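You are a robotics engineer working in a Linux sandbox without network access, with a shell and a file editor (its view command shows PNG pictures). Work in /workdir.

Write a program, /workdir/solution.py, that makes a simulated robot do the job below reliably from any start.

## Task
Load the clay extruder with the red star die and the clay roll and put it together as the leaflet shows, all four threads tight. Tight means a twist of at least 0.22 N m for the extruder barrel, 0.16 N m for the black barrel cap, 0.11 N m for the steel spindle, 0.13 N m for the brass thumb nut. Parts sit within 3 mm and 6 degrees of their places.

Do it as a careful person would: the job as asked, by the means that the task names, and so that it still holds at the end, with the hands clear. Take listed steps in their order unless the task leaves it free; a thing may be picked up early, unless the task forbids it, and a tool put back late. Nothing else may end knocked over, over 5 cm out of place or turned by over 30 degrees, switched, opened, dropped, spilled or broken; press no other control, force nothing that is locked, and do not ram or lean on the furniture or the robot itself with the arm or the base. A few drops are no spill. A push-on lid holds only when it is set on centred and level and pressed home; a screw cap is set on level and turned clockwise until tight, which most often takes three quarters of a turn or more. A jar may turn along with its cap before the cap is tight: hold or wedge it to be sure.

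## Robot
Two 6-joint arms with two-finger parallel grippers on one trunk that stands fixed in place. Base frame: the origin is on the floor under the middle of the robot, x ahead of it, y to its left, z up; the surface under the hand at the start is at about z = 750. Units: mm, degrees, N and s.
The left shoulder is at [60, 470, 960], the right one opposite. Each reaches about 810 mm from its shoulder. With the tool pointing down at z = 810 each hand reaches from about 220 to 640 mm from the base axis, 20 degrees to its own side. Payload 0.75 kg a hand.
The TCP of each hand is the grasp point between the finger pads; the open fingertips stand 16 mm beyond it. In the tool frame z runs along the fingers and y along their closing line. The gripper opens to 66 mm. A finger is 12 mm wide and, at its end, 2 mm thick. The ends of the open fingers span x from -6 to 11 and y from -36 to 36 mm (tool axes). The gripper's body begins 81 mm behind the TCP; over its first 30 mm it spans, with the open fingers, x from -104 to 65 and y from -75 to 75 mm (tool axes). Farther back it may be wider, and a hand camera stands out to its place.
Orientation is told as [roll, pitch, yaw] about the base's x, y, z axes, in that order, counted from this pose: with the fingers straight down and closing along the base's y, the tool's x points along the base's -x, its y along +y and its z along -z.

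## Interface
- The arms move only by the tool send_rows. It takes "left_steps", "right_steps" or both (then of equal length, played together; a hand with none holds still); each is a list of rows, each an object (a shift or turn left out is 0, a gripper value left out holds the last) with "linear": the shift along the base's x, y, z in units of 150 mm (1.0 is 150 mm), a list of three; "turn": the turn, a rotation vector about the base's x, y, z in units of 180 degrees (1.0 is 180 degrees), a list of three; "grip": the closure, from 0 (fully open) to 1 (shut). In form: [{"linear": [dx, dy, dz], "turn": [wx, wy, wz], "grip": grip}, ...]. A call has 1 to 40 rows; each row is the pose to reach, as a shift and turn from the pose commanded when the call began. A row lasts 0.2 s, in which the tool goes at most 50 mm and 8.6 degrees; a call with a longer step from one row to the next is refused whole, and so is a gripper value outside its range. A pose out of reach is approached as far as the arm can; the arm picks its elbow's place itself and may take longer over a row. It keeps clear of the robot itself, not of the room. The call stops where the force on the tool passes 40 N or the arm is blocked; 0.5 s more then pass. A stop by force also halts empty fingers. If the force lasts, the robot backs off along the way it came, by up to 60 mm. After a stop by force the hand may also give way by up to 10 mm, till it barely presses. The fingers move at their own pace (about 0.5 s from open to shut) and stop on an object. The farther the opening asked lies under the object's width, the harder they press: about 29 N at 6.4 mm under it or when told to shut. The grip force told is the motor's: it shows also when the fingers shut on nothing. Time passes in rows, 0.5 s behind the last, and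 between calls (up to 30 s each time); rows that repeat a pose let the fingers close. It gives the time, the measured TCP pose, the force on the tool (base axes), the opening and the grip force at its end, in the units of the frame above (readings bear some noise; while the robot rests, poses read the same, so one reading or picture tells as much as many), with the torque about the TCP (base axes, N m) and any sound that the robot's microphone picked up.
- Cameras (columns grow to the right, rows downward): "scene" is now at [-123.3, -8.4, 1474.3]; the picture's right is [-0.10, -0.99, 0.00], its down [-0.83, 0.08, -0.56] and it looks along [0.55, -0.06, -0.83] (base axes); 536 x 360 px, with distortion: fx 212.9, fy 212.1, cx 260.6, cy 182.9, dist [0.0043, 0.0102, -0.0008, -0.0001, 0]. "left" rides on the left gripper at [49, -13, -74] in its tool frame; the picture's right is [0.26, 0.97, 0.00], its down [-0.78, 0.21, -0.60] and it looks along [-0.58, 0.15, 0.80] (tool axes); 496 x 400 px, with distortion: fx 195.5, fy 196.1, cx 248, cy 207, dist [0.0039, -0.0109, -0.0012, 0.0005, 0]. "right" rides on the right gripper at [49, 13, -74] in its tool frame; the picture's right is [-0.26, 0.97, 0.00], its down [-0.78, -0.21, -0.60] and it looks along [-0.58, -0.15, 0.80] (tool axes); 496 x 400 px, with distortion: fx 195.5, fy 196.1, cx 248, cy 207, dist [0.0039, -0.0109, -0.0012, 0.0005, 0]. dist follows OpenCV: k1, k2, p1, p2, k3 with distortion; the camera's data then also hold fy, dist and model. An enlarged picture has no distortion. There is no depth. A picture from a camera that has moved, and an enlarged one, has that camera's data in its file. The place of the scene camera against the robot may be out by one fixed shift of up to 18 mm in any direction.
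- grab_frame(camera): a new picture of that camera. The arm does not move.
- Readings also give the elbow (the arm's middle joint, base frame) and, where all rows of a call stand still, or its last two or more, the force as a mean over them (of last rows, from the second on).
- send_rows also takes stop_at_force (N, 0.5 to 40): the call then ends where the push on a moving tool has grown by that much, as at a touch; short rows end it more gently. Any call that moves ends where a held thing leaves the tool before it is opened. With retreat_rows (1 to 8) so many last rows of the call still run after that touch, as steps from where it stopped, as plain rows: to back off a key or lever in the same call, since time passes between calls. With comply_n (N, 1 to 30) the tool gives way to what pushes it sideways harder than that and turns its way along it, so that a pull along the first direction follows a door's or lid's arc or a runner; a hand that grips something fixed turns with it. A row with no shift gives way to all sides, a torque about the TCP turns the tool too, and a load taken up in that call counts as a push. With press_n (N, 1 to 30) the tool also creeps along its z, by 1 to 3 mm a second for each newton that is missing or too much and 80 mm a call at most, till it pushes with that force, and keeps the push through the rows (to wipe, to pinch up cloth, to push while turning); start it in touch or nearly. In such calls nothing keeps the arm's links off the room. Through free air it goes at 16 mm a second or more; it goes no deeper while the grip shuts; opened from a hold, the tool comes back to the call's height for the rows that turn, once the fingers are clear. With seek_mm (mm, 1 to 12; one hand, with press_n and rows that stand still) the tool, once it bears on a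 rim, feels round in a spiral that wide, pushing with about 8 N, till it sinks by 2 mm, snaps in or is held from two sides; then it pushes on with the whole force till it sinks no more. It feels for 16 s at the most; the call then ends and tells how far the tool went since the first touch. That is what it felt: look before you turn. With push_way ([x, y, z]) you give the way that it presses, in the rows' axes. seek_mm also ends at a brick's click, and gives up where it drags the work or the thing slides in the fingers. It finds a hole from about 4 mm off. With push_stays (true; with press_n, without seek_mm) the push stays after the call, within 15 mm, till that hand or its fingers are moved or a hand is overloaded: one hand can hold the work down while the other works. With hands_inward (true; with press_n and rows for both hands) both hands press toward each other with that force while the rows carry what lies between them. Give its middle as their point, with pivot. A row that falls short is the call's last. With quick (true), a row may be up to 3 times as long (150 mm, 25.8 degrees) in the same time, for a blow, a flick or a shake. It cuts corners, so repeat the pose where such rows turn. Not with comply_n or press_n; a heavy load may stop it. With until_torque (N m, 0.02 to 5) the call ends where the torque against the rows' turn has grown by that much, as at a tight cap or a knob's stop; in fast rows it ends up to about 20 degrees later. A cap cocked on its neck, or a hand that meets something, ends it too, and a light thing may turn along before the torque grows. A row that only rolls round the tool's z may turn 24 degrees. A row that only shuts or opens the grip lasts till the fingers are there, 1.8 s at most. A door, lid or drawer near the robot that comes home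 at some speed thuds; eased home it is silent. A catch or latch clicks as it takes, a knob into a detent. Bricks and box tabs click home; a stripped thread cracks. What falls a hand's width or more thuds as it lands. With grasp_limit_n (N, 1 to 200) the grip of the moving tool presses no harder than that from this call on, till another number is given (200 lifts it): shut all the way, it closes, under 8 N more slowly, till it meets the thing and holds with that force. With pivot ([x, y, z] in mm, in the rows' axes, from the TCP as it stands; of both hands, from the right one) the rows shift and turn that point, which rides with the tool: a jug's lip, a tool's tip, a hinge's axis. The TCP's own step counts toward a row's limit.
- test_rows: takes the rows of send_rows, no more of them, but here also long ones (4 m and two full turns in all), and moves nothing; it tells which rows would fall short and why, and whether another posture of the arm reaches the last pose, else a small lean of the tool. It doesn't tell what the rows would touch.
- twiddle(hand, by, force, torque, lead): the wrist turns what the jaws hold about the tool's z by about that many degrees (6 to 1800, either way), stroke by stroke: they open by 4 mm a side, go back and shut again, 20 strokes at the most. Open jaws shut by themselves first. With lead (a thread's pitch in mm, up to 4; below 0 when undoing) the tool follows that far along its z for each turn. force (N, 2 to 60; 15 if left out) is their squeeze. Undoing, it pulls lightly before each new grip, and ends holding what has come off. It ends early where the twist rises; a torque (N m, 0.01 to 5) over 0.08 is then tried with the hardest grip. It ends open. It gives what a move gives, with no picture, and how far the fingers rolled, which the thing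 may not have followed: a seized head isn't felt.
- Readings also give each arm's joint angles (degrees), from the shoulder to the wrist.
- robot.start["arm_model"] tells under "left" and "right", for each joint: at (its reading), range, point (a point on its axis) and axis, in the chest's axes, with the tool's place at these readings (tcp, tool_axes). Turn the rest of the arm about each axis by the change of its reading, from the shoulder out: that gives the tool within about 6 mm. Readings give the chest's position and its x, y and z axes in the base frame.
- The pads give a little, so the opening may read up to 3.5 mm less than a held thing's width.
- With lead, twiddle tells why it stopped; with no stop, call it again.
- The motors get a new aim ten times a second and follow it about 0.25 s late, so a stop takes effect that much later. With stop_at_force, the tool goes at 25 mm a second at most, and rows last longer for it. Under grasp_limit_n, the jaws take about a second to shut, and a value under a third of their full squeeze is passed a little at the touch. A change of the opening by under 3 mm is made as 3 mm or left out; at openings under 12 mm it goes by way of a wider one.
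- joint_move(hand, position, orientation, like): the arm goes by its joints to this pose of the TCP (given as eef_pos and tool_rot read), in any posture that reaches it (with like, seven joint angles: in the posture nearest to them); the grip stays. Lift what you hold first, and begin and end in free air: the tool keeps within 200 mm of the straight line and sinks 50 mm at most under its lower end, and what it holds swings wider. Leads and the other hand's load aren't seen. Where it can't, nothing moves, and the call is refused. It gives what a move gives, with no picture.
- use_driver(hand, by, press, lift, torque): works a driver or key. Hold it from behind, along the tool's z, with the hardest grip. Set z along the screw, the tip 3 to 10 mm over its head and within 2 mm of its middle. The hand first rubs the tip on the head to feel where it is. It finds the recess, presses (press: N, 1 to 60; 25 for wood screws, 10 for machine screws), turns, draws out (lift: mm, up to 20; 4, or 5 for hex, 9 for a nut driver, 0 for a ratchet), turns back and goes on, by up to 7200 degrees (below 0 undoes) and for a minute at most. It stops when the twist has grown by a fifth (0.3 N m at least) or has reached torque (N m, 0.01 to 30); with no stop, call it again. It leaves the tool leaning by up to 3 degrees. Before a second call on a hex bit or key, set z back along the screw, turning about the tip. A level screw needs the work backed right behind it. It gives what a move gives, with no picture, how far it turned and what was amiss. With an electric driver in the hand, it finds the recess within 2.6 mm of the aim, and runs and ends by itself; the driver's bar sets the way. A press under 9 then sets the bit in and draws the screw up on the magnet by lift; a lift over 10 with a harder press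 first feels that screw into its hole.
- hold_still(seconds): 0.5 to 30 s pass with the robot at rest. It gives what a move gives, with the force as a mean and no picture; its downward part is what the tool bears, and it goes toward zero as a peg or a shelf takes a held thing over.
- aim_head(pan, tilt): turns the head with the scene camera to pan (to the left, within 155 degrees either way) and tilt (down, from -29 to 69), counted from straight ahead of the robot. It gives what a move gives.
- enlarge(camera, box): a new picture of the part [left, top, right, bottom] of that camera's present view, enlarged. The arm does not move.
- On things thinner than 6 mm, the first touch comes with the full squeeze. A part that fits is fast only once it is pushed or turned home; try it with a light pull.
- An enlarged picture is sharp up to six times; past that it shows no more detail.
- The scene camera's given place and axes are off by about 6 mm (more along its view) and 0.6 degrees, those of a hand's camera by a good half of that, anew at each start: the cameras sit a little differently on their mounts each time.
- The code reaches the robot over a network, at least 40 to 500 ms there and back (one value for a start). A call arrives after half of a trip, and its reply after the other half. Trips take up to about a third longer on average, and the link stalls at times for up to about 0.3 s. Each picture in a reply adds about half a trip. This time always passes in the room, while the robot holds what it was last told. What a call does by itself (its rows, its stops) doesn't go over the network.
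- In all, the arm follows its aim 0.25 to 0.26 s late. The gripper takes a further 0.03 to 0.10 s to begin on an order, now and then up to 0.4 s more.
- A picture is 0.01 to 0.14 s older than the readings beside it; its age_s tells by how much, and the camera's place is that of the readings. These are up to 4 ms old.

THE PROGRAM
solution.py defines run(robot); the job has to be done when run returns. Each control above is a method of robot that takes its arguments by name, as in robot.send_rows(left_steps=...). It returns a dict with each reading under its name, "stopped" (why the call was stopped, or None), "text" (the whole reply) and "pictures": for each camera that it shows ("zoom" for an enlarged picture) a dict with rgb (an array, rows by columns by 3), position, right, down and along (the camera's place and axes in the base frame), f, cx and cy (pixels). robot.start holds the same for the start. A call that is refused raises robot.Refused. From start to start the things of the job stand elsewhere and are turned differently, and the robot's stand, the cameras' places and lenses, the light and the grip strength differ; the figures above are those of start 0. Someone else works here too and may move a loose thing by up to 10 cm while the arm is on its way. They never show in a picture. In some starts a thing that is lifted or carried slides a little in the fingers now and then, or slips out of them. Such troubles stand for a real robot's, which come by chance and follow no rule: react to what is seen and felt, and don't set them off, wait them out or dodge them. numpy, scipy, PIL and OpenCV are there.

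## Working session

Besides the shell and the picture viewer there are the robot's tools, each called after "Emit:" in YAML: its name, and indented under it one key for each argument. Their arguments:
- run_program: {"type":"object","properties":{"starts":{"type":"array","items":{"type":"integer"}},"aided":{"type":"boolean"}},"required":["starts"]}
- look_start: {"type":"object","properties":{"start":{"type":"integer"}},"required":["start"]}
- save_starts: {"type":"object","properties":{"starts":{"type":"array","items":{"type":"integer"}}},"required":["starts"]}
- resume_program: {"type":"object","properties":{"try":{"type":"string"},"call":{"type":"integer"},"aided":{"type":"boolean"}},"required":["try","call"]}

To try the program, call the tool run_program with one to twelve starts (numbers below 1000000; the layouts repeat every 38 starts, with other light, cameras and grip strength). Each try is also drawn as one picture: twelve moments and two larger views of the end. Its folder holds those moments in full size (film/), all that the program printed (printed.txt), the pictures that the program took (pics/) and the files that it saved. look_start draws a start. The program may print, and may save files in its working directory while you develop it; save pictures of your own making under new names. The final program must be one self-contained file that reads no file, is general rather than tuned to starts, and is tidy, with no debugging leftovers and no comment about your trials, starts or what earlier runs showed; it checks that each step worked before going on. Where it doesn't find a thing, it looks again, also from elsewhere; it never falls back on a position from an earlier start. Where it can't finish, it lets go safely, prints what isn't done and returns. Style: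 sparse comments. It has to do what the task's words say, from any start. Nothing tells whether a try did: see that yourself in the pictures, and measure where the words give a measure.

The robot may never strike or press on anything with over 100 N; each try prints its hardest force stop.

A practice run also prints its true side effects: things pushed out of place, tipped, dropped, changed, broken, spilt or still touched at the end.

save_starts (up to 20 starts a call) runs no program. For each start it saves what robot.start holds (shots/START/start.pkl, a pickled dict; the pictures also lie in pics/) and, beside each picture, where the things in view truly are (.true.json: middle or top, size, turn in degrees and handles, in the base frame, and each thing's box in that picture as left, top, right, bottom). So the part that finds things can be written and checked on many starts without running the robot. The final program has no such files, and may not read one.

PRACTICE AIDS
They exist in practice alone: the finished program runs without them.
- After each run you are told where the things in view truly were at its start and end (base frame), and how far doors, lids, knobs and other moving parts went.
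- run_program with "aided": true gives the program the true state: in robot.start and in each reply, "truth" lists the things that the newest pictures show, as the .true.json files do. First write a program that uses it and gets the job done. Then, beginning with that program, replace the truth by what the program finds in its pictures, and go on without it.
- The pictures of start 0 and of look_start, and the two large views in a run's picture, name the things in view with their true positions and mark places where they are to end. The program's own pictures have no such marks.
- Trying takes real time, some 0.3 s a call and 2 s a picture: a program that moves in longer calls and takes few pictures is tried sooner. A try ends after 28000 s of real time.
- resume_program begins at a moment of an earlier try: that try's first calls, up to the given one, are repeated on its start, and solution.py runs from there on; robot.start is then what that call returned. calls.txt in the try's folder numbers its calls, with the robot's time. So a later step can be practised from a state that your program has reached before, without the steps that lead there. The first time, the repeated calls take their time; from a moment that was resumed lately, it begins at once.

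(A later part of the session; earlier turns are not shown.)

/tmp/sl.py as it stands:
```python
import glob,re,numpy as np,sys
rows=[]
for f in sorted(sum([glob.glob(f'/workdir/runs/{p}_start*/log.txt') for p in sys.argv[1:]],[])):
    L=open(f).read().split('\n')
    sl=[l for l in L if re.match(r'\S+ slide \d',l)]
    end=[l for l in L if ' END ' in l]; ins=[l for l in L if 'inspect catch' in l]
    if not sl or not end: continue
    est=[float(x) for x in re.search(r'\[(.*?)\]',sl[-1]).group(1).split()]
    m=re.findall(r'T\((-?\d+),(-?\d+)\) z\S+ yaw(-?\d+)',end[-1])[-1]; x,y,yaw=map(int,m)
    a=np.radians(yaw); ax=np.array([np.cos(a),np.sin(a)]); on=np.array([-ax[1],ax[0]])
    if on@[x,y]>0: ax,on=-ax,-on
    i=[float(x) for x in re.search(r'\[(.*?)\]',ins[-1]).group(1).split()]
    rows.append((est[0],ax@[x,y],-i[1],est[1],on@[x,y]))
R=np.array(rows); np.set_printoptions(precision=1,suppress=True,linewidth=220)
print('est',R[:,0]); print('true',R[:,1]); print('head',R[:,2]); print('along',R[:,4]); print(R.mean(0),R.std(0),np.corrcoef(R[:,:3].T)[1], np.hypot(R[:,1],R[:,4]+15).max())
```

Emit:
run_program:
  starts: [78,79,124,48,83,89,45,132,114,117,122,126]
  aided: true

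```text
start 78: the program ran to its end; ended at 1195 s after 868 calls; force stops 0; side effects: none; picture: runs/051_start78/film.png
truly, at the start (base frame, mm): extruder stand middle [500.0, -70.0, 797.0], turned -90.0 degrees; red star die middle [494.0, 162.0, 769.0], turned 93.0 degrees; red clay roll middle [562.0, 145.0, 788.0], turned 16.0 degrees; brass piston middle [417.0, 236.0, 772.0], turned 147.0 degrees; orange handle bar middle [411.0, -317.0, 766.0], turned -142.0 degrees; white catch slide middle [345.0, -70.0, 768.0], turned 0.0 degrees; extruder barrel middle [484.0, 59.0, 783.0], turned -123.0 degrees; black barrel cap middle [508.0, -387.0, 780.0], turned 10.0 degrees; steel spindle middle [289.0, -181.0, 775.0], turned 139.0 degrees; brass thumb nut middle [270.0, -10.0, 762.0], turned 107.0 degrees; blue round die middle [345.0, 90.0, 769.0], turned -90.0 degrees; yellow square die middle [345.0, 240.0, 769.0], turned -90.0 degrees; extruder ware board middle [440.0, -70.0, 763.0], turned -90.0 degrees; extruder leaflet middle [736.0, -43.0, 883.0], turned -92.0 degrees
truly, at the end (base frame, mm): extruder stand middle [499.0, -69.0, 797.0], turned -90.0 degrees; red star die middle [498.0, -69.0, 835.0], turned 166.0 degrees; red clay roll middle [498.0, -69.0, 872.0], turned -61.0 degrees; brass piston middle [498.0, -69.0, 912.0], turned 10.0 degrees; orange handle bar middle [499.0, -69.0, 979.0], turned 90.0 degrees; white catch slide middle [484.0, -68.0, 780.0], turned -89.0 degrees; extruder barrel middle [499.0, -69.0, 868.0], turned 102.0 degrees; black barrel cap middle [499.0, -69.0, 923.0], turned 34.0 degrees; steel spindle middle [499.0, -69.0, 960.0], turned 176.0 degrees; brass thumb nut middle [499.0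, -69.0, 991.0], turned -31.0 degrees; yellow square die middle [345.0, 240.0, 769.0], turned -90.0 degrees
Setback: the fingers missed the spindle.
Setback: the spindle is not where it was.
Setback: the spindle is not where it was.
The extruder is loaded and put together.

start 79: the program ran to its end; ended at 1178 s after 823 calls; force stops 0; side effects: none; picture: runs/051_start79/film.png
truly, at the start (base frame, mm): extruder stand middle [500.0, 130.0, 797.0], turned -90.0 degrees; red star die middle [559.0, 427.0, 769.0], turned -148.0 degrees; red clay roll middle [554.0, 364.0, 788.0], turned -116.0 degrees; brass piston middle [356.0, 366.0, 772.0], turned -43.0 degrees; orange handle bar middle [491.0, -115.0, 766.0], turned -93.0 degrees; white catch slide middle [361.0, 194.0, 768.0], turned 153.0 degrees; extruder barrel middle [537.0, 256.0, 783.0], turned -128.0 degrees; black barrel cap middle [284.0, 39.0, 780.0], turned -122.0 degrees; steel spindle middle [424.0, -179.0, 775.0], turned 121.0 degrees; brass thumb nut middle [461.0, 5.0, 766.0], turned 81.0 degrees; blue round die middle [345.0, 290.0, 769.0], turned -90.0 degrees; yellow square die middle [345.0, 440.0, 769.0], turned -90.0 degrees; extruder ware board middle [440.0, 130.0, 763.0], turned -90.0 degrees
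truly, at the end (base frame, mm): extruder stand middle [500.0, 130.0, 797.0], turned -91.0 degrees; orange handle bar middle [500.0, 130.0, 979.0], turned -33.0 degrees; white catch slide middle [485.0, 129.0, 780.0], turned 90.0 degrees; extruder barrel middle [500.0, 130.0, 868.0], turned 128.0 degrees; black barrel cap middle [500.0, 130.0, 923.0], turned -107.0 degrees; steel spindle middle [500.0, 130.0, 960.0], turned -126.0 degrees; brass thumb nut middle [500.0, 130.0, 991.0], turned 53.0 degrees; yellow square die middle [345.0, 440.0, 769.0], turned -90.0 degrees; blue round die middle [345.0, 290.0, 769.0], turned -90.0 degrees
The extruder is loaded and put together.

start 124: the program ran to its end; ended at 2356 s after 1605 calls; force stops 0; side effects: none; picture: runs/051_start124/film.png
truly, at the start (base frame, mm): extruder stand middle [500.0, -70.0, 797.0], turned -90.0 degrees; red star die middle [379.0, 36.0, 769.0], turned 168.0 degrees; red clay roll middle [428.0, 249.0, 788.0], turned -68.0 degrees; brass piston middle [267.0, 82.0, 767.0], turned -166.0 degrees; orange handle bar middle [302.0, -341.0, 766.0], turned 43.0 degrees; white catch slide middle [367.0, -60.0, 768.0], turned 160.0 degrees; extruder barrel middle [534.0, 201.0, 783.0], turned 169.0 degrees; black barrel cap middle [447.0, -388.0, 780.0], turned 62.0 degrees; steel spindle middle [497.0, -199.0, 775.0], turned -101.0 degrees; brass thumb nut middle [369.0, -171.0, 766.0], turned -88.0 degrees; blue round die middle [345.0, 90.0, 769.0], turned -90.0 degrees; yellow square die middle [345.0, 240.0, 769.0], turned -90.0 degrees; extruder ware board middle [440.0, -70.0, 763.0], turned -90.0 degrees
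truly, at the end (base frame, mm): extruder stand middle [498.0, -71.0, 797.0], turned -90.0 degrees; orange handle bar middle [498.0, -71.0, 979.0], turned -175.0 degrees; white catch slide middle [366.0, -60.0, 768.0], turned 160.0 degrees; extruder barrel middle [498.0, -71.0, 868.0], turned 156.0 degrees; black barrel cap middle [498.0, -71.0, 923.0], turned 86.0 degrees; steel spindle middle [498.0, -71.0, 960.0], turned -173.0 degrees; brass thumb nut middle [498.0, -71.0, 991.0], turned -179.0 degrees; yellow square die middle [345.0, 240.0, 769.0], turned -90.0 degrees
Setback: the right arm: stopped (right hand): the held thing left the tool; the commanded pose is now the measured one.
Setback: no free way for the right arm.
Setback: the thumb nut does not get tight.
Setback: the thumb nut does not get tight.
Setback: the thumb nut does not get tight.
Setback: the thumb nut does not get tight.
Setback: the thumb nut does not get tight.
Setback: the thumb nut does not get tight.
Setback: the thumb nut does not get tight.
Stopped, because the thumb nut does not get tight. Not done: thumb nut, catch slide.

start 48: the program ran to its end; ended at 1428 s after 882 calls; force stops 0; side effects: none; picture: runs/051_start48/film.png
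truly, at the start (base frame, mm): extruder stand middle [500.0, -70.0, 797.0], turned -90.0 degrees; red star die middle [379.0, 36.0, 769.0], turned 168.0 degrees; red clay roll middle [428.0, 249.0, 788.0], turned -68.0 degrees; brass piston middle [267.0, 82.0, 767.0], turned -166.0 degrees; orange handle bar middle [302.0, -341.0, 766.0], turned 43.0 degrees; white catch slide middle [367.0, -60.0, 768.0], turned 160.0 degrees; extruder barrel middle [534.0, 201.0, 783.0], turned 169.0 degrees; black barrel cap middle [447.0, -388.0, 780.0], turned 62.0 degrees; steel spindle middle [497.0, -199.0, 775.0], turned -101.0 degrees; brass thumb nut middle [369.0, -171.0, 766.0], turned -88.0 degrees; blue round die middle [345.0, 90.0, 769.0], turned -90.0 degrees; yellow square die middle [345.0, 240.0, 769.0], turned -90.0 degrees; extruder ware board middle [440.0, -70.0, 763.0], turned -90.0 degrees
truly, at the end (base frame, mm): extruder stand middle [499.0, -70.0, 797.0], turned -91.0 degrees; red star die middle [498.0, -70.0, 835.0], turned 143.0 degrees; red clay roll middle [499.0, -71.0, 872.0], turned -145.0 degrees; orange handle bar middle [498.0, -70.0, 979.0], turned -176.0 degrees; white catch slide middle [484.0, -69.0, 780.0], turned 90.0 degrees; extruder barrel middle [499.0, -70.0, 868.0], turned 159.0 degrees; black barrel cap middle [499.0, -70.0, 923.0], turned 84.0 degrees; brass thumb nut middle [499.0, -70.0, 991.0], turned 147.0 degrees; yellow square die middle [345.0, 240.0, 769.0], turned -90.0 degrees
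Setback: the left arm cannot reach that far.
The extruder is loaded and put together.

start 83: the program ran to its end; ended at 1463 s after 880 calls; force stops 0; side effects: none; picture: runs/051_start83/film.png
truly, at the start (base frame, mm): extruder stand middle [477.0, -37.0, 797.0], turned 77.0 degrees; red star die middle [397.0, 293.0, 769.0], turned -37.0 degrees; red clay roll middle [557.0, 253.0, 788.0], turned -156.0 degrees; brass piston middle [315.0, 140.0, 772.0], turned 31.0 degrees; orange handle bar middle [303.0, -239.0, 766.0], turned -104.0 degrees; white catch slide middle [467.0, 196.0, 768.0], turned 94.0 degrees; extruder barrel middle [408.0, 380.0, 783.0], turned 118.0 degrees; black barrel cap middle [553.0, -291.0, 780.0], turned 174.0 degrees; steel spindle middle [537.0, -173.0, 775.0], turned 115.0 degrees; brass thumb nut middle [387.0, -188.0, 766.0], turned -34.0 degrees; blue round die middle [335.0, 196.0, 769.0], turned -89.0 degrees; extruder ware board middle [432.0, 37.0, 763.0], turned -89.0 degrees; yellow square die middle [333.0, 346.0, 769.0], turned -89.0 degrees; extruder leaflet middle [731.0, 47.0, 883.0], turned -96.0 degrees
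truly, at the end (base frame, mm): extruder stand middle [477.0, -36.0, 797.0], turned 76.0 degrees; red star die middle [476.0, -36.0, 835.0], turned 153.0 degrees; red clay roll middle [478.0, -35.0, 872.0], turned -99.0 degrees; orange handle bar middle [477.0, -36.0, 979.0], turned 59.0 degrees; white catch slide middle [491.0, -40.0, 780.0], turned -104.0 degrees; extruder barrel middle [477.0, -36.0, 868.0], turned 75.0 degrees; black barrel cap middle [477.0, -36.0, 923.0], turned -161.0 degrees; steel spindle middle [477.0, -36.0, 960.0], turned -122.0 degrees; brass thumb nut middle [477.0, -36.0, 991.0], turned 109.0 degrees; yellow square die middle [334.0, 347.0, 769.0], turned -89.0 degrees; blue round die middle [335.0, 197.0, 769.0], turned -89.0 degrees
Setback: the fingers missed the thumb nut.
The extruder is loaded and put together.

start 89: the program ran to its end; ended at 1379 s after 1035 calls; force stops 0; side effects: none; picture: runs/051_start89/film.png
truly, at the start (base frame, mm): extruder stand middle [514.0, 102.0, 797.0], turned -73.0 degrees; red star die middle [445.0, 347.0, 769.0], turned -68.0 degrees; red clay roll middle [457.0, -95.0, 788.0], turned 14.0 degrees; brass piston middle [340.0, 249.0, 772.0], turned -41.0 degrees; orange handle bar middle [437.0, -291.0, 766.0], turned 162.0 degrees; white catch slide middle [360.0, -40.0, 768.0], turned -94.0 degrees; extruder barrel middle [516.0, 365.0, 783.0], turned 100.0 degrees; black barrel cap middle [388.0, -127.0, 780.0], turned 175.0 degrees; steel spindle middle [584.0, -287.0, 775.0], turned -19.0 degrees; brass thumb nut middle [475.0, -157.0, 766.0], turned -70.0 degrees; blue round die middle [345.0, 190.0, 769.0], turned -90.0 degrees; yellow square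 die middle [345.0, 340.0, 769.0], turned -90.0 degrees; extruder ware board middle [440.0, 30.0, 763.0], turned -90.0 degrees; extruder leaflet middle [737.0, 69.0, 883.0], turned -91.0 degrees
truly, at the end (base frame, mm): extruder stand middle [514.0, 102.0, 797.0], turned -74.0 degrees; orange handle bar middle [514.0, 102.0, 979.0], turned -62.0 degrees; white catch slide middle [500.0, 99.0, 780.0], turned 105.0 degrees; extruder barrel middle [514.0, 102.0, 868.0], turned 131.0 degrees; black barrel cap middle [514.0, 102.0, 923.0], turned -174.0 degrees; steel spindle middle [514.0, 102.0, 960.0], turned -148.0 degrees; brass thumb nut middle [514.0, 102.0, 991.0], turned 7.0 degrees; yellow square die middle [345.0, 340.0, 769.0], turned -90.0 degrees; blue round die middle [345.0, 190.0, 769.0], turned -90.0 degrees
Setback: the left arm: stopped in row 7 (left hand): the held thing left the tool; the commanded pose is now the measured one.
Setback: the left arm: stopped in row 7 (left hand): the held thing left the tool; the commanded pose is now the measured one.
Setback: the spindle is not where it was.
Setback: the right arm: stopped in row 7 (right hand): the held thing left the tool; the commanded pose is now the measured one.
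The extruder is loaded and put together.

start 45: the program ran to its end; ended at 1283 s after 836 calls; force stops 0; side effects: none; picture: runs/051_start45/film.png
truly, at the start (base frame, mm): extruder stand middle [477.0, -38.0, 797.0], turned 77.0 degrees; red star die middle [397.0, 293.0, 769.0], turned -37.0 degrees; red clay roll middle [557.0, 252.0, 788.0], turned -156.0 degrees; brass piston middle [315.0, 140.0, 772.0], turned 31.0 degrees; orange handle bar middle [303.0, -240.0, 766.0], turned -104.0 degrees; white catch slide middle [467.0, 196.0, 768.0], turned 94.0 degrees; extruder barrel middle [408.0, 379.0, 783.0], turned 118.0 degrees; black barrel cap middle [553.0, -291.0, 780.0], turned 174.0 degrees; steel spindle middle [537.0, -173.0, 775.0], turned 115.0 degrees; brass thumb nut middle [387.0, -189.0, 766.0], turned -34.0 degrees; blue round die middle [335.0, 196.0, 769.0], turned -89.0 degrees; extruder ware board middle [432.0, 37.0, 763.0], turned -89.0 degrees; yellow square die middle [333.0, 346.0, 769.0], turned -89.0 degrees
truly, at the end (base frame, mm): extruder stand middle [477.0, -37.0, 797.0], turned 76.0 degrees; red star die middle [477.0, -37.0, 835.0], turned 153.0 degrees; red clay roll middle [477.0, -36.0, 872.0], turned -106.0 degrees; orange handle bar middle [477.0, -37.0, 979.0], turned 60.0 degrees; white catch slide middle [491.0, -39.0, 780.0], turned -104.0 degrees; extruder barrel middle [477.0, -37.0, 868.0], turned 74.0 degrees; black barrel cap middle [477.0, -37.0, 923.0], turned -158.0 degrees; steel spindle middle [477.0, -37.0, 960.0], turned -123.0 degrees; brass thumb nut middle [477.0, -37.0, 991.0], turned -171.0 degrees; yellow square die middle [334.0, 346.0, 769.0], turned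 -89.0 degrees; blue round die middle [335.0, 196.0, 769.0], turned -89.0 degrees
The extruder is loaded and put together.

start 132: the program ran to its end; ended at 1280 s after 869 calls; force stops 0; side effects: none; picture: runs/051_start132/film.png
truly, at the start (base frame, mm): extruder stand middle [550.0, -20.0, 797.0], turned -90.0 degrees; red star die middle [453.0, 166.0, 769.0], turned -61.0 degrees; red clay roll middle [492.0, 323.0, 788.0], turned -90.0 degrees; brass piston middle [509.0, 265.0, 772.0], turned -100.0 degrees; orange handle bar middle [441.0, -226.0, 766.0], turned -35.0 degrees; white catch slide middle [402.0, -102.0, 768.0], turned -13.0 degrees; extruder barrel middle [402.0, 37.0, 783.0], turned 78.0 degrees; black barrel cap middle [683.0, -302.0, 770.0], turned -156.0 degrees; steel spindle middle [344.0, -282.0, 775.0], turned -4.0 degrees; brass thumb nut middle [453.0, -318.0, 766.0], turned -12.0 degrees; blue round die middle [395.0, 140.0, 769.0], turned -90.0 degrees; yellow square die middle [395.0, 290.0, 769.0], turned -90.0 degrees; extruder ware board middle [490.0, -20.0, 763.0], turned -90.0 degrees
truly, at the end (base frame, mm): extruder stand middle [552.0, -19.0, 797.0], turned -90.0 degrees; orange handle bar middle [552.0, -19.0, 979.0], turned 82.0 degrees; white catch slide middle [537.0, -20.0, 780.0], turned -89.0 degrees; extruder barrel middle [552.0, -19.0, 868.0], turned 106.0 degrees; black barrel cap middle [552.0, -19.0, 923.0], turned -118.0 degrees; steel spindle middle [552.0, -19.0, 960.0], turned -100.0 degrees; brass thumb nut middle [552.0, -19.0, 991.0], turned 20.0 degrees; yellow square die middle [396.0, 290.0, 769.0], turned -90.0 degrees; blue round die middle [396.0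, 140.0, 769.0], turned -90.0 degrees
Setback: the right arm: stopped in row 7 (right hand): the held thing left the tool; the commanded pose is now the measured one.
The extruder is loaded and put together.

start 114: the program ran to its end; ended at 1501 s after 914 calls; force stops 0; side effects: none; picture: runs/051_start114/film.png
truly, at the start (base frame, mm): extruder stand middle [500.0, 30.0, 797.0], turned -90.0 degrees; red star die middle [268.0, 109.0, 760.0], turned 124.0 degrees; red clay roll middle [421.0, 201.0, 788.0], turned 33.0 degrees; brass piston middle [267.0, 322.0, 767.0], turned -178.0 degrees; orange handle bar middle [378.0, -221.0, 766.0], turned 76.0 degrees; white catch slide middle [351.0, -46.0, 768.0], turned -105.0 degrees; extruder barrel middle [486.0, 363.0, 783.0], turned -162.0 degrees; black barrel cap middle [472.0, -307.0, 780.0], turned -117.0 degrees; steel spindle middle [299.0, -248.0, 775.0], turned 30.0 degrees; brass thumb nut middle [478.0, -207.0, 766.0], turned -12.0 degrees; blue round die middle [345.0, 190.0, 769.0], turned -90.0 degrees; extruder ware board middle [440.0, 30.0, 763.0], turned -90.0 degrees; yellow square die middle [345.0, 340.0, 769.0], turned -90.0 degrees; extruder leaflet middle [718.0, -8.0, 883.0], turned -89.0 degrees
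truly, at the end (base frame, mm): extruder stand middle [499.0, 31.0, 797.0], turned -91.0 degrees; orange handle bar middle [499.0, 31.0, 979.0], turned 11.0 degrees; white catch slide middle [485.0, 32.0, 780.0], turned 90.0 degrees; extruder barrel middle [499.0, 31.0, 868.0], turned 147.0 degrees; black barrel cap middle [499.0, 31.0, 923.0], turned 160.0 degrees; steel spindle middle [499.0, 31.0, 960.0], turned -84.0 degrees; brass thumb nut middle [499.0, 31.0, 991.0], turned -92.0 degrees; yellow square die middle [345.0, 340.0, 769.0], turned -90.0 degrees; blue round die middle [345.0, 190.0, 769.0], turned -90.0 degrees
Setback: the left arm: stopped in row 7 (left hand): the held thing left the tool; the commanded pose is now the measured one.
Setback: the right arm: stopped in row 7 (right hand): the held thing left the tool; the commanded pose is now the measured one.
The extruder is loaded and put together.

start 117: the program ran to its end; ended at 1268 s after 825 calls; force stops 0; side effects: none; picture: runs/051_start117/film.png
truly, at the start (base frame, mm): extruder stand middle [500.0, 130.0, 797.0], turned -90.0 degrees; red star die middle [559.0, 427.0, 769.0], turned -148.0 degrees; red clay roll middle [554.0, 364.0, 788.0], turned -116.0 degrees; brass piston middle [356.0, 366.0, 772.0], turned -43.0 degrees; orange handle bar middle [491.0, -115.0, 766.0], turned -93.0 degrees; white catch slide middle [361.0, 194.0, 768.0], turned 153.0 degrees; extruder barrel middle [537.0, 256.0, 783.0], turned -128.0 degrees; black barrel cap middle [284.0, 39.0, 780.0], turned -122.0 degrees; steel spindle middle [424.0, -179.0, 775.0], turned 121.0 degrees; brass thumb nut middle [461.0, 5.0, 766.0], turned 81.0 degrees; blue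 round die middle [345.0, 290.0, 769.0], turned -90.0 degrees; yellow square die middle [345.0, 440.0, 769.0], turned -90.0 degrees; extruder ware board middle [440.0, 130.0, 763.0], turned -90.0 degrees; extruder leaflet middle [731.0, 97.0, 883.0], turned -96.0 degrees
truly, at the end (base frame, mm): extruder stand middle [500.0, 131.0, 797.0], turned -90.0 degrees; orange handle bar middle [500.0, 131.0, 979.0], turned -30.0 degrees; white catch slide middle [485.0, 130.0, 780.0], turned 90.0 degrees; extruder barrel middle [500.0, 131.0, 868.0], turned 123.0 degrees; black barrel cap middle [500.0, 131.0, 923.0], turned -109.0 degrees; steel spindle middle [500.0, 131.0, 960.0], turned -121.0 degrees; brass thumb nut middle [500.0, 131.0, 991.0], turned 79.0 degrees; yellow square die middle [345.0, 440.0, 769.0], turned -90.0 degrees; blue round die middle [345.0, 290.0, 769.0], turned -90.0 degrees
The extruder is loaded and put together.

start 122: the program ran to its end; ended at 1447 s after 1020 calls; force stops 0; side effects: none; picture: runs/051_start122/film.png
truly, at the start (base frame, mm): extruder stand middle [550.0, 80.0, 797.0], turned -90.0 degrees; red star die middle [482.0, 272.0, 769.0], turned 27.0 degrees; red clay roll middle [473.0, 375.0, 788.0], turned -66.0 degrees; brass piston middle [553.0, 249.0, 772.0], turned -123.0 degrees; orange handle bar middle [475.0, -254.0, 766.0], turned -146.0 degrees; white catch slide middle [456.0, -133.0, 768.0], turned -78.0 degrees; extruder barrel middle [552.0, 417.0, 783.0], turned 71.0 degrees; black barrel cap middle [317.0, -186.0, 777.0], turned 119.0 degrees; steel spindle middle [556.0, -48.0, 775.0], turned 46.0 degrees; brass thumb nut middle [320.0, -94.0, 762.0], turned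 -53.0 degrees; blue round die middle [395.0, 240.0, 769.0], turned -90.0 degrees; extruder ware board middle [490.0, 80.0, 763.0], turned -90.0 degrees; yellow square die middle [395.0, 390.0, 769.0], turned -90.0 degrees
truly, at the end (base frame, mm): extruder stand middle [552.0, 79.0, 797.0], turned -90.0 degrees; orange handle bar middle [552.0, 79.0, 979.0], turned -45.0 degrees; white catch slide middle [538.0, 77.0, 780.0], turned 90.0 degrees; extruder barrel middle [552.0, 79.0, 868.0], turned 106.0 degrees; black barrel cap middle [552.0, 79.0, 923.0], turned 144.0 degrees; steel spindle middle [552.0, 79.0, 960.0], turned -137.0 degrees; brass thumb nut middle [552.0, 79.0, 991.0], turned 74.0 degrees; yellow square die middle [396.0, 389.0, 769.0], turned -90.0 degrees; blue round die middle [396.0, 239.0, 769.0], turned -90.0 degrees
Setback: that is the thumb nut, not the piston.
Setback: the fingers missed the catch slide.
The extruder is loaded and put together.

start 126: the program ran to its end; ended at 1399 s after 886 calls; force stops 0; side effects: none; picture: runs/051_start126/film.png
truly, at the start (base frame, mm): extruder stand middle [550.0, 18.0, 797.0], turned -74.0 degrees; red star die middle [522.0, 334.0, 769.0], turned -33.0 degrees; red clay roll middle [334.0, 74.0, 788.0], turned 44.0 degrees; brass piston middle [493.0, 211.0, 772.0], turned 170.0 degrees; orange handle bar middle [340.0, -146.0, 766.0], turned 117.0 degrees; white catch slide middle [411.0, 12.0, 768.0], turned -14.0 degrees; extruder barrel middle [610.0, 171.0, 783.0], turned -39.0 degrees; black barrel cap middle [581.0, -376.0, 780.0], turned -138.0 degrees; steel spindle middle [503.0, -240.0, 775.0], turned 65.0 degrees; brass thumb nut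 middle [585.0, -130.0, 766.0], turned -31.0 degrees; blue round die middle [395.0, 140.0, 769.0], turned -90.0 degrees; yellow square die middle [395.0, 290.0, 769.0], turned -90.0 degrees; extruder ware board middle [490.0, -20.0, 763.0], turned -90.0 degrees
truly, at the end (base frame, mm): extruder stand middle [553.0, 15.0, 797.0], turned -74.0 degrees; orange handle bar middle [553.0, 15.0, 979.0], turned -123.0 degrees; white catch slide middle [538.0, 13.0, 780.0], turned -74.0 degrees; extruder barrel middle [553.0, 15.0, 868.0], turned 106.0 degrees; black barrel cap middle [553.0, 15.0, 923.0], turned -38.0 degrees; steel spindle middle [553.0, 15.0, 960.0], turned -123.0 degrees; brass thumb nut middle [553.0, 15.0, 991.0], turned -75.0 degrees; yellow square die middle [396.0, 290.0, 769.0], turned -90.0 degrees; blue round die middle [396.0, 140.0, 769.0], turned -90.0 degrees
The extruder is loaded and put together.
```

```bash
cd /workdir/runs; awk '/SAVED bar/{f=1} f' 051_start124/log.txt | grep -v '  settle' | cut -c1-170 | head -130
```

```text
237|376 SAVED barrel
238|376 absent clay roll 0.0
survey sta0.92 nut1.25 rol1.23 die1.23 pis1.18 die1.16 cap1.11 spi1.09 bar1.08 sli1.05
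246|376 plan clay roll 6.81 2.65 left -40 [-5.2   0.   59.65] None
250|393 look v22 clay roll 0.95 [-0.1 -0.1 -0. ] [ 0.5 -1.4  1.1]
257|405 shut 27.3 3.8
258|407 lift 0.61
261|409 look v23 clay roll 0.99 [-0.2  0.2 -0. ] [ 1.7 -0.4  0.6]
264|414 look v24 barrel 0.85 [ 0.1 -0.   0. ] [-2.2  0.9  0.5]
264|414 placing 2.11 [49.56 48.46 46.64  2.76 45.89 -4.92]
269|420 look v25 clay roll 0.99 [ 0.3  0.2 -0. ] [-0.  -0.  -0.7]
269|420 short 0.0
273|425 over [ 0.21  0.39 40.69] [-0.02  0.14  0.01]
274|426 down 0 [ 0.36  0.17 37.38] [-0.02  0.14 -0.01] [ 14.1 -15.9   2. ]
275|428 down 0 [-0.73  0.51 28.68] [0.08 0.31 0.06] [ 16.9 -20.2   0.2]
276|429 down 0 [-0.5   0.73 24.89] [ 0.05  0.2  -0.01] [-0.2  1.1 -0.1]
277|430 down 0 [-0.06  0.16 16.67] [ 0.14  0.26 -0.16] [ 1.9 -3.1  3.6]
278|432 down 0 [-1.02  1.33  6.58] [ 0.29  0.38 -0.03] [-11.4  14.2  -2. ]
279|433 down 0 [ 0.24  0.44 -0.36] [0.18 0.02 0.  ] [ 4.1 -4.5  3.7]
282|436 look v26 clay roll 0.98 [-1.3 -1.1 -0. ] [-1.2  0.7  0.9]
283|436 rest [-0.69  0.34  0.75] 1.58 T(0,0) z114-171 yaw25 tilt2
survey sta0.77 nut1.25 die1.23 pis1.18 die1.16 spi1.12 cap1.10 sli1.10 bar1.07
297|444 inspect clay roll 1.0 [ 0.  0. -0.] -0.0 T(1,0) z84-140 yaw25 tilt0
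297|444 SAVED roll
298|444 absent piston 0.0
survey sta0.75 nut1.25 die1.23 pis1.18 die1.16 spi1.13 sli1.11 cap1.09 bar1.09
306|444 plan piston 6.07 3.37 right -28 [-1.63  0.   32.25] None
310|462 look v31 piston 0.99 [-0.9  2.3 -0.3] [ 0.1 -2.5 -4.7]
310|462 look v31 thumb nut 0.82 [2.9 0.4 1.1] [ 0.8 -4.1  0.6]
310|462 look v31 thumb nut 0.89 wide [ 0.4 -4.3 -3. ]
318|473 shut 12.7 33.1
319|476 lift 1.47
322|478 look v32 piston 1.0 [0.2 0.6 0.1] [ 0.6 -0.4  1.1]
325|482 look v33 barrel 0.9 [-0.1  0.   0. ] [0.8 0.3 0.1]
325|482 placing 1.21 [43.33 33.56 69.1  -0.68 50.26  0.84]
329|487 look v34 piston 0.97 [ 2.1 -2.1  0. ] [ 0.5  0.4 -1.7]
329|487 short 0.0
333|492 over [-0.15 -0.63 16.17] [0.09 0.23 0.16]
334|493 down 0 [ 1.11 -0.11  8.77] [0.03 0.02 0.14] [ 0.7 -0.5  3.6]
335|495 down 0 [ 0.41 -0.31  1.21] [ 0.24 -0.18  0.06] [2.6 1.5 2.8]
336|496 down 0 [ 0.75  0.1  -1.62] [ 0.12 -0.45  0.03] [4.7 2.9 5.9]
339|499 look v35 piston 0.0 [0. 0. 0.] [0. 0. 0.]
341|501 look v36 piston 0.87 wide [-3.7 -2.1  4.4]
342|501 rest [-2.26  0.65  2.83] 4.1 T(0,0) z140-164 yaw72 tilt0
survey sta0.75 nut1.25 die1.23 die1.18 spi1.15 sli1.11 cap1.10 bar1.10
356|509 inspect piston 1.0 [ 0. -0.  0.] -0.0 T(0,-1) z140-164 yaw72 tilt0
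356|509 SAVED piston
357|509 look v39 barrel cap 0.17 [0. 0. 0.] [ 1.5  0.9 -0.3]
357|509 absent barrel cap 0.17
survey sta0.75 nut1.25 die1.23 spi1.17 die1.16 sli1.12 cap1.09 bar1.09
365|509 plan barrel cap 5.31 3.77 right -15 [-1.19  0.   30.43] None
369|526 look v41 barrel cap 0.91 [-0.  0. -0.] [2.1 0.1 0.9]
375|534 shut 46.8 33.0
376|537 lift 3.01
379|539 look v42 barrel cap 0.98 [ 0.1  0.5 -0. ] [-1.   0.5  1.6]
382|544 look v43 barrel 0.94 [-0.  0. -0.] [1.6 1.4 0.2]
382|544 placing 1.63 [42.67 42.62 49.37  1.61 71.93 -6.41]
386|548 look v44 barrel cap 0.99 [ 2.2 -1.8  0. ] [ 0.1  0.1 -0.7]
386|548 short 0.0
390|554 over [-0.06  0.09  8.41] [-0.15  0.17 -0.06]
391|555 down 0 [-0.15  0.08  5.15] [ 0.09 -0.01 -0.12] [15.5 14.   3. ]
392|556 down 0 [0.27 0.01 3.47] [ 0.18 -0.22  0.02] [4.6 4.5 8.7]
393|558 down 0 [-0.54 -0.76  0.25] [ 0.11 -0.16 -0.01] [ 9.1  9.6 12. ]
396|560 look v45 barrel cap 0.99 [-0.6  0.5  0. ] [-0.1 -0.1  0.1]
397|560 rest [-1.33  0.1   0.48] 0.59 T(0,0) z149-189 yaw92 tilt0
401|569 strokes right -40 4.0 120 [ 31.04  45.77  52.75  40.28  73.6  -83.66] [ 55.01  42.95  57.96 -40.27  68.43  81.14]
406|576 look v46 barrel cap 0.95 [0. 0. 0.] [-0.5  0.1  0.7]
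412|589 stroke 900.2 46.5 0.23 0.0 [ 2.34 -2.63 -2.27] 
413|598 stroke 780.2 46.8 0.25 0.0 [ 2.52 -2.73 -1.55] 
414|607 stroke 660.2 46.5 0.18 0.0 [ 1.88 -2.57 -0.81] 
415|616 stroke 540.2 46.5 0.2 -0.03 [ 2.5  -2.84 -0.3 ] 
416|626 stroke 420.2 46.8 0.17 -0.05 [ 2.3  -2.65 -0.89] 
417|634 stroke 300.2 46.5 0.16 -0.04 [ 2.17 -2.66  0.1 ] 
418|644 stroke 180.2 46.5 0.2 0.01 [ 2.09 -2.67 -0.09] 
419|652 stroke 60.2 46.8 0.16 -0.04 [ 2.52 -2.75  0.47] 
421|660 stroke 20.0 46.5 0.26 0.07 [ 0.82 -0.33  1.05] T(0,0) z143-183 yaw109 tilt0
423|662 stroke 10.0 46.5 0.28 0.08 [ 0.92 -1.04  0.8 ] T(0,0) z143-183 yaw99 tilt0
425|664 stroke 0.0 46.5 0.44 0.24 [ 1.21 -1.08  0.85] T(0,0) z143-183 yaw89 tilt0
427|666 stroke -10.0 46.8 0.64 0.44 [ 0.21 -1.83  0.89] T(0,0) z143-183 yaw85 tilt0
429|668 stroke -20.0 46.5 0.55 0.35 [ 0.78 -1.75  0.87] T(0,0) z143-183 yaw85 tilt0
431|670 stroke -30.0 46.5 0.64 0.44 [ 1.3  -1.96  0.94] T(0,0) z143-183 yaw85 tilt0
survey sta0.92 nut1.25 die1.23 die1.16 spi1.12 sli1.11 bar1.07
445|679 look v48 barrel cap 0.96 [ 0.  -0.2 -0. ] [-0.2 -0.4 -0.6]
446|679 inspect barrel cap 0.96 [ 0.36 -0.13 -0.63] -0.0 T(0,0) z143-183 yaw85 tilt0
446|679 SAVED cap
447|679 look v49 spindle 0.23 [-0.  0.  0.] [-2.3 -0.5 -0.3]
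447|679 absent spindle 0.23
survey sta0.90 nut1.25 die1.23 die1.16 sli1.13 spi1.09 bar1.07
455|679 plan spindle 4.93 3.46 right -105 [-8.35  0.   44.76] None
459|696 look v51 spindle 0.73 [ 0.  -0.   1.1] [ 0.   1.2 -0.3]
459|696 look v51 spindle 0.72 wide [ 0.1  1.2 -0.5]
465|705 shut 28.6 32.5
466|708 lift 2.46
469|710 look v52 spindle 0.83 [-0.2 -0.   0. ] [-0.6 -0.4  0.6]
473|716 look v53 barrel cap 0.98 [-0.   0.1  0. ] [-2.   0.6 -0.1]
473|716 placing 1.23 [ 43.7   36.28 108.38   1.46 -69.96  -0.95]
482|726 look v54 spindle 0.84 [ 0.6  0.3 -0. ] [-0.1  0.5 -0.3]
482|726 short 0.0
485|730 over [-0.26  0.06 14.33] [-0.5   0.66 -0.17]
486|731 down 0 [ 0.17  0.7  14.04] [ 0.4  -0.49  0.03] [-8.2 -4.5  7.2]
487|735 down 1 [ 2.15 -0.93 12.26] [ 0.21 -0.24 -0.59] [ 6.   6.1 -5.3]
488|737 down 0 [ 0.56 -0.38 12.29] [ 0.56 -0.41 -0.08] [-2.1 -4.7  7.4]
489|741 down 1 [ 0.04 -0.69  4.43] [-0.32  0.41 -0.33] [ 7.   8.6 -8.6]
490|742 down 0 [ 0.73 -0.07  2.  ] [ 0.27 -0.44  0.19] [-2.9 -2.5  6.4]
491|744 down 0 [ 0.92 -0.07  1.88] [ 0.33 -0.41 -0.01] [-1.2 -2.9  4.4]
494|746 look v55 spindle 0.96 [-0.2  0.4 -0. ] [0.1 0.1 0.1]
495|746 rest [ 0.47 -0.43  1.98] 0.04 T(0,0) z171-242 yaw-176 tilt0
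499|754 strokes right -28 4.27 90 [ 35.6   40.1   49.24  23.5   74.98 -57.99] [ 50.35  38.24  52.56 -22.15  71.6   53.55]
505|765 look v56 spindle 0.74 [-0.  0.  0.] [-0.   1.  -0.1]
509|775 stroke 1282.29 28.6 0.14 0.0 [ 0.84 -1.1  -0.37] 
510|782 stroke 1192.29 28.6 0.18 0.0 [ 0.22 -1.32 -1.19] 
511|790 stroke 1102.29 28.6 0.15 0.0 [ 0.23 -1.22 -0.49] 
512|797 stroke 1012.29 28.6 0.14 -0.01 [ 1.74 -1.5   0.07] 
513|805 stroke 922.29 28.6 0.18 0.03 [ 1.14 -1.3  -0.26] 
514|812 stroke 832.29 28.6 0.19 0.04 [ 1.72 -1.62 -0.68] 
515|820 stroke 742.29 28.6 0.15 -0.01 [ 0.52 -1.52 -0.41] 
516|827 stroke 652.29 28.6 0.15 0.0 [ 0.93 -1.41  0.47] 
517|834 stroke 562.29 28.6 0.08 -0.07 [ 0.7  -1.23 -0.57] 
518|842 stroke 472.29 28.6 0.17 0.02 [ 1.21 -1.63  0.59] 
519|849 stroke 382.29 28.6 0.15 0.0 [ 1.1  -1.13 -0.4 ] 
520|857 stroke 292.29 28.6 0.13 -0.02 [ 0.7  -1.43  0.54] 
521|864 stroke 202.29 28.6 0.17 0.02 [ 1.3  -1.53  0.12] 
522|872 stroke 112.29 28.6 0.14 -0.01 [ 0.88 -1.34 -0.41] 
524|879 stroke 22.29 28.6 0.2 0.05 [ 0.47 -1.25 -0.23] T(0,0) z165-236 yaw-150 tilt0
526|885 stroke 12.29 28.6 0.21 0.06 [ 0.09 -1.53  0.94] T(-1,0) z165-236 yaw-160 tilt0
528|887 stroke 2.29 28.6 0.32 0.17 [ 0.21 -1.43  0.93] T(0,0) z165-236 yaw-169 tilt0
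530|889 stroke -7.71 28.9 0.48 0.33 [ 0.46 -1.29  0.59] T(0,0) z165-236 yaw-176 tilt0
532|891 stroke -17.71 29.1 0.38 0.23 [ 0.72 -1.02  0.55] T(0,0) z165-236 yaw-176 tilt0
534|893 stroke -27.71 28.9 0.28 0.13 [-0.36 -1.79  0.23] T(-1,0) z165-236 yaw-176 tilt0
541|902 look v57 spindle 0.77 [0. 0. 0.] [-0.1 -0.6  0.1]
```

```bash
cd /workdir/runs; grep -h "slip?\|as planned" 051_*/log.txt; grep "TROUBLE" 051_*/log.txt | cut -c1-220; python3 /tmp/sl.py 051
```

```text
785|1343 slip? 10.43 4.15
051_start114/log.txt:160|216 TROUBLE the left arm: stopped in row 7 (left hand): the held thing left the tool; the commanded pose is now the measured one fetch/pick/lift/back_off/follow/check Trouble
051_start114/log.txt:673|1064 TROUBLE the right arm: stopped in row 7 (right hand): the held thing left the tool; the commanded pose is now the measured one fetch/pick/lift/back_off/follow/check Trouble
051_start122/log.txt:310|378 TROUBLE that is the thumb nut, not the piston fetch/pick/sight Trouble
051_start122/log.txt:891|1320 TROUBLE the fingers missed the catch slide fetch/pick Trouble
051_start124/log.txt:643|1016 TROUBLE the right arm: stopped (right hand): the held thing left the tool; the commanded pose is now the measured one put_in/bring/find_axis/viewpoint/go/swing/check Trouble
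051_start124/log.txt:665|1038 TROUBLE no free way for the right arm fetch/pick/go/route Trouble
051_start124/log.txt:855|1416 TROUBLE the thumb nut does not get tight screw/turns_due Trouble
051_start124/log.txt:977|1570 TROUBLE the thumb nut does not get tight screw/turns_due Trouble
051_start124/log.txt:1099|1719 TROUBLE the thumb nut does not get tight screw/turns_due Trouble
051_start124/log.txt:1222|1874 TROUBLE the thumb nut does not get tight screw/turns_due Trouble
051_start124/log.txt:1346|2026 TROUBLE the thumb nut does not get tight screw/turns_due Trouble
051_start124/log.txt:1470|2186 TROUBLE the thumb nut does not get tight screw/turns_due Trouble
051_start124/log.txt:1592|2345 TROUBLE the thumb nut does not get tight screw/turns_due Trouble
051_start132/log.txt:382|462 TROUBLE the right arm: stopped in row 7 (right hand): the held thing left the tool; the commanded pose is now the measured one fetch/pick/lift/back_off/follow/check Trouble
051_start48/log.txt:272|415 TROUBLE the left arm cannot reach that far put_in/insert/line/line_path Trouble
051_start78/log.txt:453|573 TROUBLE the fingers missed the spindle fetch/pick Trouble
051_start78/log.txt:477|592 TROUBLE the spindle is not where it was fetch/pick/sight Trouble
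051_start78/log.txt:501|611 TROUBLE the spindle is not where it was fetch/pick/sight Trouble
051_start83/log.txt:628|996 TROUBLE the fingers missed the thumb nut fetch/pick Trouble
051_start89/log.txt:160|179 TROUBLE the left arm: stopped in row 7 (left hand): the held thing left the tool; the commanded pose is now the measured one fetch/pick/lift/back_off/follow/check Trouble
051_start89/log.txt:298|376 TROUBLE the left arm: stopped in row 7 (left hand): the held thing left the tool; the commanded pose is now the measured one fetch/pick/lift/back_off/follow/check Trouble
051_start89/log.txt:537|649 TROUBLE the spindle is not where it was fetch/pick/sight Trouble
051_start89/log.txt:760|962 TROUBLE the right arm: stopped in row 7 (right hand): the held thing left the tool; the commanded pose is now the measured one fetch/pick/lift/back_off/follow/check Trouble
est [-1.9  0.3  1.1 -1.6 -2.2 -1.6 -2.  -1.1  0.  -1.3  1.4]
true [-1.   1.   2.  -2.2  0.7  1.4 -1.  -1.3  1.  -0.5 -0.7]
head [-0.  2. -0. -2.  0. -0. -1. -0.  0. -1. -1.]
along [-14.  -15.  -14.  -15.  -15.  -14.1 -15.  -15.  -15.  -14.6 -14.3]
[ -0.8  -0.   -0.3 -13.5 -14.6] [1.2 1.3 1.  1.5 0.4] [0.4 1.  0.6] 2.2360679774997907
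```

```bash
cd /workdir/runs; awk '/^6[2-9][0-9]\|/{f=1} f' 051_start124/log.txt | grep -v '  settle' | cut -c1-150 | head -175 | awk '!/stroke/ || (NR<75) || NR%4==0'
```

```text
620|983 inspect handle bar 0.81 [-0.61 -0.31  2.2 ] -90.02 T(0,0) z213-225 yaw-175 tilt0
620|983 SAVED bar
621|983 look v71 thumb nut 0.39 [-0.  0.  0.] [-0.  -0.  -0.4]
621|983 absent thumb nut 0.39
survey sta0.77 nut1.25 die1.23 die1.16 sli1.14
629|983 plan thumb nut 6.25 3.97 right -28 [-4.13  0.   20.25] None
633|1002 look v73 thumb nut 1.0 [-0.  -0.1  0. ] [-0.6 -1.1 -0. ]
638|1009 shut 25.5 32.8
639|1011 lift 1.61
642|1014 look v74 thumb nut 1.0 [ 0.  -0.3  0. ] [ 0.6 -0.6  0.9]
   # 643 joint_move stopped: stopped (right hand): the held thing left the tool; the commanded pose is now the measured one
   # 643 joint_move ['heard: thud']
643|1016 TROUBLE the right arm: stopped (right hand): the held thing left the tool; the commanded pose is now the measured one put_in/bring/find_axis/
survey sta0.78 die1.23 die1.16 sli1.14 nut1.00 sta0.78 nut1.25 die1.23 die1.18 sli1.14
664|1026 plan thumb nut 7.05 4.59 right 28 [ 6.2   0.   19.15] None
665|1038 TROUBLE no free way for the right arm fetch/pick/go/route Trouble
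survey sta0.76 nut1.25 die1.23 die1.16 sli1.14 sta0.78 nut1.25 die1.23 die1.16 sli1.14
681|1038 plan thumb nut 7.13 4.59 right -40 [-5.84  0.   19.91] None
686|1063 look v79 thumb nut 0.8 [ 0.  -0.1  0. ] [ 0.5 -1.1  0.3]
686|1063 look v79 thumb nut 0.84 wide [ 0.6 -1.4  0.3]
691|1070 shut 25.7 32.7
692|1072 lift 1.95
695|1075 look v80 thumb nut 0.99 [ 0.9  0.3 -0. ] [ 1.5 -0.3  0.2]
699|1082 look v81 spindle 0.91 [-0. -0. -0.] [1.5 0.7 0.3]
699|1082 placing 1.64 [43.34 22.09 78.03 -0.84 39.14  1.4 ]
704|1088 look v82 thumb nut 0.99 [ 0.4 -0.6 -0. ] [ 0.6  0.4 -0.1]
704|1088 short 0.0
707|1092 over [-0.56  0.15  8.38] [-0.07 -0.02 -0.03]
708|1093 down 0 [-1.18  0.04  1.02] [-0.24  0.24 -0.  ] [0.3 0.8 3.4]
711|1096 look v83 thumb nut 1.0 [ 0.2 -0.2  0. ] [ 0.4  0.4 -0.3]
712|1096 rest [-1.05  0.14 -0.53] 0.38 T(-1,-1) z230-243 yaw141 tilt180
716|1105 strokes right -40 4.41 90 [ 32.86  32.65  61.62  35.14  64.02 -63.15] [ 54.07  34.38  58.63 -35.99  67.44  66.03]
721|1112 look v84 thumb nut 0.84 [-0. -0. -0.] [-1.3 -3.8 -0.1]
726|1123 stroke 2002.81 25.5 0.18 0.0 [-2.67  2.56 -2.19] 
727|1131 stroke 1912.81 25.2 0.14 0.0 [-3.2   2.74 -1.11] 
728|1138 stroke 1822.81 25.2 0.17 0.0 [-3.4   2.55 -1.01] 
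729|1145 stroke 1732.81 25.5 0.16 -0.01 [-3.52  2.63 -0.48] 
730|1153 stroke 1642.81 25.2 0.15 -0.02 [-2.92  2.52  0.33] 
731|1160 stroke 1552.81 25.5 0.11 -0.05 [-2.49  2.45 -0.42] 
732|1168 stroke 1462.81 25.5 0.16 0.01 [-2.51  2.35  0.01] 
733|1175 stroke 1372.81 25.2 0.16 0.0 [-2.5   2.35 -0.16] 
734|1182 stroke 1282.81 25.5 0.15 -0.01 [-3.04  2.31 -0.05] 
735|1190 stroke 1192.81 25.5 0.16 0.0 [-3.2   2.34 -0.29] 
736|1197 stroke 1102.81 25.5 0.14 -0.02 [-2.93  2.23 -0.43] 
737|1205 stroke 1012.81 25.5 0.13 -0.03 [-2.38  2.47  0.26] 
738|1212 stroke 922.81 25.5 0.15 -0.01 [-2.88  2.66  0.56] 
739|1220 stroke 832.81 25.5 0.11 -0.04 [-3.03  2.42 -0.2 ] 
740|1227 stroke 742.81 25.5 0.17 0.02 [-2.91  2.23  0.63] 
741|1234 stroke 652.81 25.5 0.15 0.0 [-3.35  2.01 -0.35] 
742|1242 stroke 562.81 25.5 0.14 -0.01 [-3.14  2.02 -0.03] 
743|1249 stroke 472.81 25.5 0.12 -0.03 [-2.72  2.34 -0.08] 
744|1257 stroke 382.81 25.5 0.13 -0.02 [-3.66  2.3  -0.28] 
745|1264 stroke 292.81 25.5 0.15 0.0 [-3.85  2.5  -0.33] 
746|1272 stroke 202.81 25.5 0.14 -0.01 [-3.35  2.4   0.3 ] 
747|1279 stroke 112.81 25.5 0.09 -0.06 [-3.15  2.4  -0.07] 
749|1286 stroke 22.81 25.5 0.04 -0.11 [-3.34  2.41 -0.32] T(-1,0) z225-238 yaw157 tilt180
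751|1292 stroke 12.81 25.5 0.14 -0.01 [-0.22 -0.05  1.09] T(-1,1) z225-238 yaw145 tilt180
753|1294 stroke 2.81 25.5 0.11 -0.04 [-0.47  0.38  0.78] T(-1,1) z225-238 yaw135 tilt180
755|1296 stroke -7.19 25.5 0.1 -0.04 [-0.66  0.28  0.51] T(0,0) z225-238 yaw125 tilt180
757|1298 stroke -17.19 25.5 0.07 -0.07 [-1.71  0.52  0.52] T(-1,0) z225-238 yaw115 tilt180
759|1300 stroke -27.19 25.5 0.08 -0.06 [-1.52  0.43  0.51] T(0,0) z225-238 yaw105 tilt180
761|1302 stroke -37.19 25.5 0.11 -0.03 [-2.41  0.87  0.48] T(-1,0) z225-238 yaw95 tilt180
763|1304 stroke -47.19 25.5 0.12 -0.02 [-2.19  1.12  0.44] T(0,0) z225-238 yaw85 tilt180
765|1306 stroke -57.19 25.5 0.14 0.0 [-2.35  1.51  0.18] T(0,0) z225-238 yaw75 tilt180
767|1308 stroke -67.19 25.5 0.2 0.06 [-2.54  2.41 -0.02] T(-1,0) z225-238 yaw65 tilt180
769|1314 stroke -77.19 25.5 0.1 -0.04 [ 0.07 -0.25  0.21] T(0,1) z225-238 yaw53 tilt180
771|1316 stroke -87.19 25.5 0.16 0.02 [-0.9  -0.44  0.28] T(0,1) z225-238 yaw43 tilt180
773|1318 stroke -97.19 25.5 0.11 -0.03 [-0.58 -0.15 -0.12] T(0,1) z225-238 yaw33 tilt180
775|1320 stroke -107.19 25.5 0.08 -0.06 [-1.17  0.52  0.03] T(0,1) z225-238 yaw23 tilt180
777|1322 stroke -117.19 25.5 0.09 -0.05 [-1.69  0.78 -0.27] T(0,1) z225-238 yaw13 tilt180
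779|1324 stroke -127.19 25.5 0.08 -0.06 [-2.06  0.77 -0.46] T(0,0) z225-238 yaw3 tilt180
781|1326 stroke -137.19 25.5 0.15 0.01 [-2.41  1.09 -0.67] T(0,0) z225-238 yaw-7 tilt180
783|1328 stroke -147.19 25.5 0.08 -0.06 [-3.26  1.5  -0.79] T(-1,0) z225-238 yaw-17 tilt180
785|1330 stroke -157.19 25.5 0.13 -0.01 [-3.47  2.28 -0.98] T(-1,0) z225-238 yaw-27 tilt180
789|1338 stroke -177.19 25.5 0.09 -0.05 [-0.62 -0.55  0.31] T(0,1) z225-238 yaw-50 tilt180
797|1346 stroke -217.19 25.5 0.06 -0.08 [-2.08  0.76 -0.38] T(0,0) z225-238 yaw-90 tilt180
805|1358 stroke -257.19 25.5 0.15 0.01 [-0.16 -1.34  0.21] T(-1,1) z225-238 yaw-133 tilt180
813|1366 stroke -297.19 25.5 0.09 -0.05 [-1.95  0.14  0.07] T(0,1) z225-238 yaw-173 tilt179
821|1374 stroke -337.19 25.5 0.15 0.01 [-3.66  2.09 -0.83] T(0,0) z225-238 yaw147 tilt179
829|1386 stroke -377.19 25.5 0.11 -0.03 [-0.76 -0.09 -0.69] T(0,0) z225-238 yaw105 tilt180
837|1394 stroke -417.19 25.5 0.13 -0.01 [-2.85  1.62 -0.98] T(0,0) z225-238 yaw65 tilt180
845|1406 stroke -457.19 25.5 0.1 -0.04 [-0.73 -0.39 -0.01] T(0,1) z225-238 yaw23 tilt180
853|1414 stroke -497.19 25.5 0.12 -0.02 [-1.99  1.39 -0.51] T(1,0) z225-238 yaw-17 tilt180
855|1416 TROUBLE the thumb nut does not get tight screw/turns_due Trouble
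survey sta0.57 die1.23 sli1.15 die1.15
868|1424 look v86 thumb nut 0.85 [-0.1 -0.   0. ] [-3.1  2.2 -2.4]
868|1424 fallen? thumb nut 0.17 0.6
872|1437 look v87 thumb nut 0.88 [-0. -0.  0.] [0.4 2.1 0.1]
877|1445 stroke -10.0 25.5 0.11 -0.03 [ 0.19 -0.8   1.24] T(0,0) z225-238 yaw-37 tilt180
885|1453 stroke -50.0 25.5 0.11 -0.03 [0.07 0.09 0.95] T(0,0) z225-238 yaw-77 tilt180
893|1465 stroke -90.0 25.7 0.12 -0.02 [-0.59 -0.77 -0.62] T(0,1) z225-238 yaw-116 tilt180
901|1473 stroke -130.0 25.7 0.08 -0.06 [-0.57  0.29 -1.08] T(0,1) z225-238 yaw-156 tilt180
909|1484 stroke -170.0 25.5 0.08 -0.06 [-0.57  0.14 -1.2 ] T(0,1) z225-238 yaw165 tilt180
917|1492 stroke -210.0 25.5 0.08 -0.06 [-0.8  -0.13 -1.49] T(0,0) z225-238 yaw124 tilt180
925|1504 stroke -250.0 25.7 0.08 -0.06 [-0.1   0.09  0.27] T(0,1) z225-238 yaw84 tilt180
933|1516 stroke -290.0 25.5 0.09 -0.05 [ 0.08 -1.02 -0.32] T(0,1) z225-238 yaw46 tilt180
941|1524 stroke -330.0 25.5 0.1 -0.04 [-0.81 -0.33 -0.74] T(0,0) z225-238 yaw5 tilt180
949|1535 stroke -370.0 26.0 0.09 -0.05 [-0.66 -0.79 -0.08] T(0,1) z225-238 yaw-35 tilt180
957|1543 stroke -410.0 26.0 0.17 0.04 [-1.17  0.17 -0.34] T(0,1) z225-238 yaw-75 tilt180
965|1555 stroke -450.0 25.5 0.07 -0.06 [-0.48 -0.64  0.29] T(1,1) z225-238 yaw-114 tilt180
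973|1563 stroke -490.0 25.5 0.14 0.01 [-1.09  0.17 -0.24] T(0,0) z225-238 yaw-154 tilt179
977|1570 TROUBLE the thumb nut does not get tight screw/turns_due Trouble
survey sta0.76 die1.23 die1.16 sli1.15
990|1578 look v89 thumb nut 0.97 [-0.  -0.1 -0. ] [ 3.1  0.1 -1.6]
990|1578 fallen? thumb nut 0.16 0.6
994|1591 look v90 thumb nut 0.96 [ 0. -0. -0.] [1.  2.6 0.1]
```

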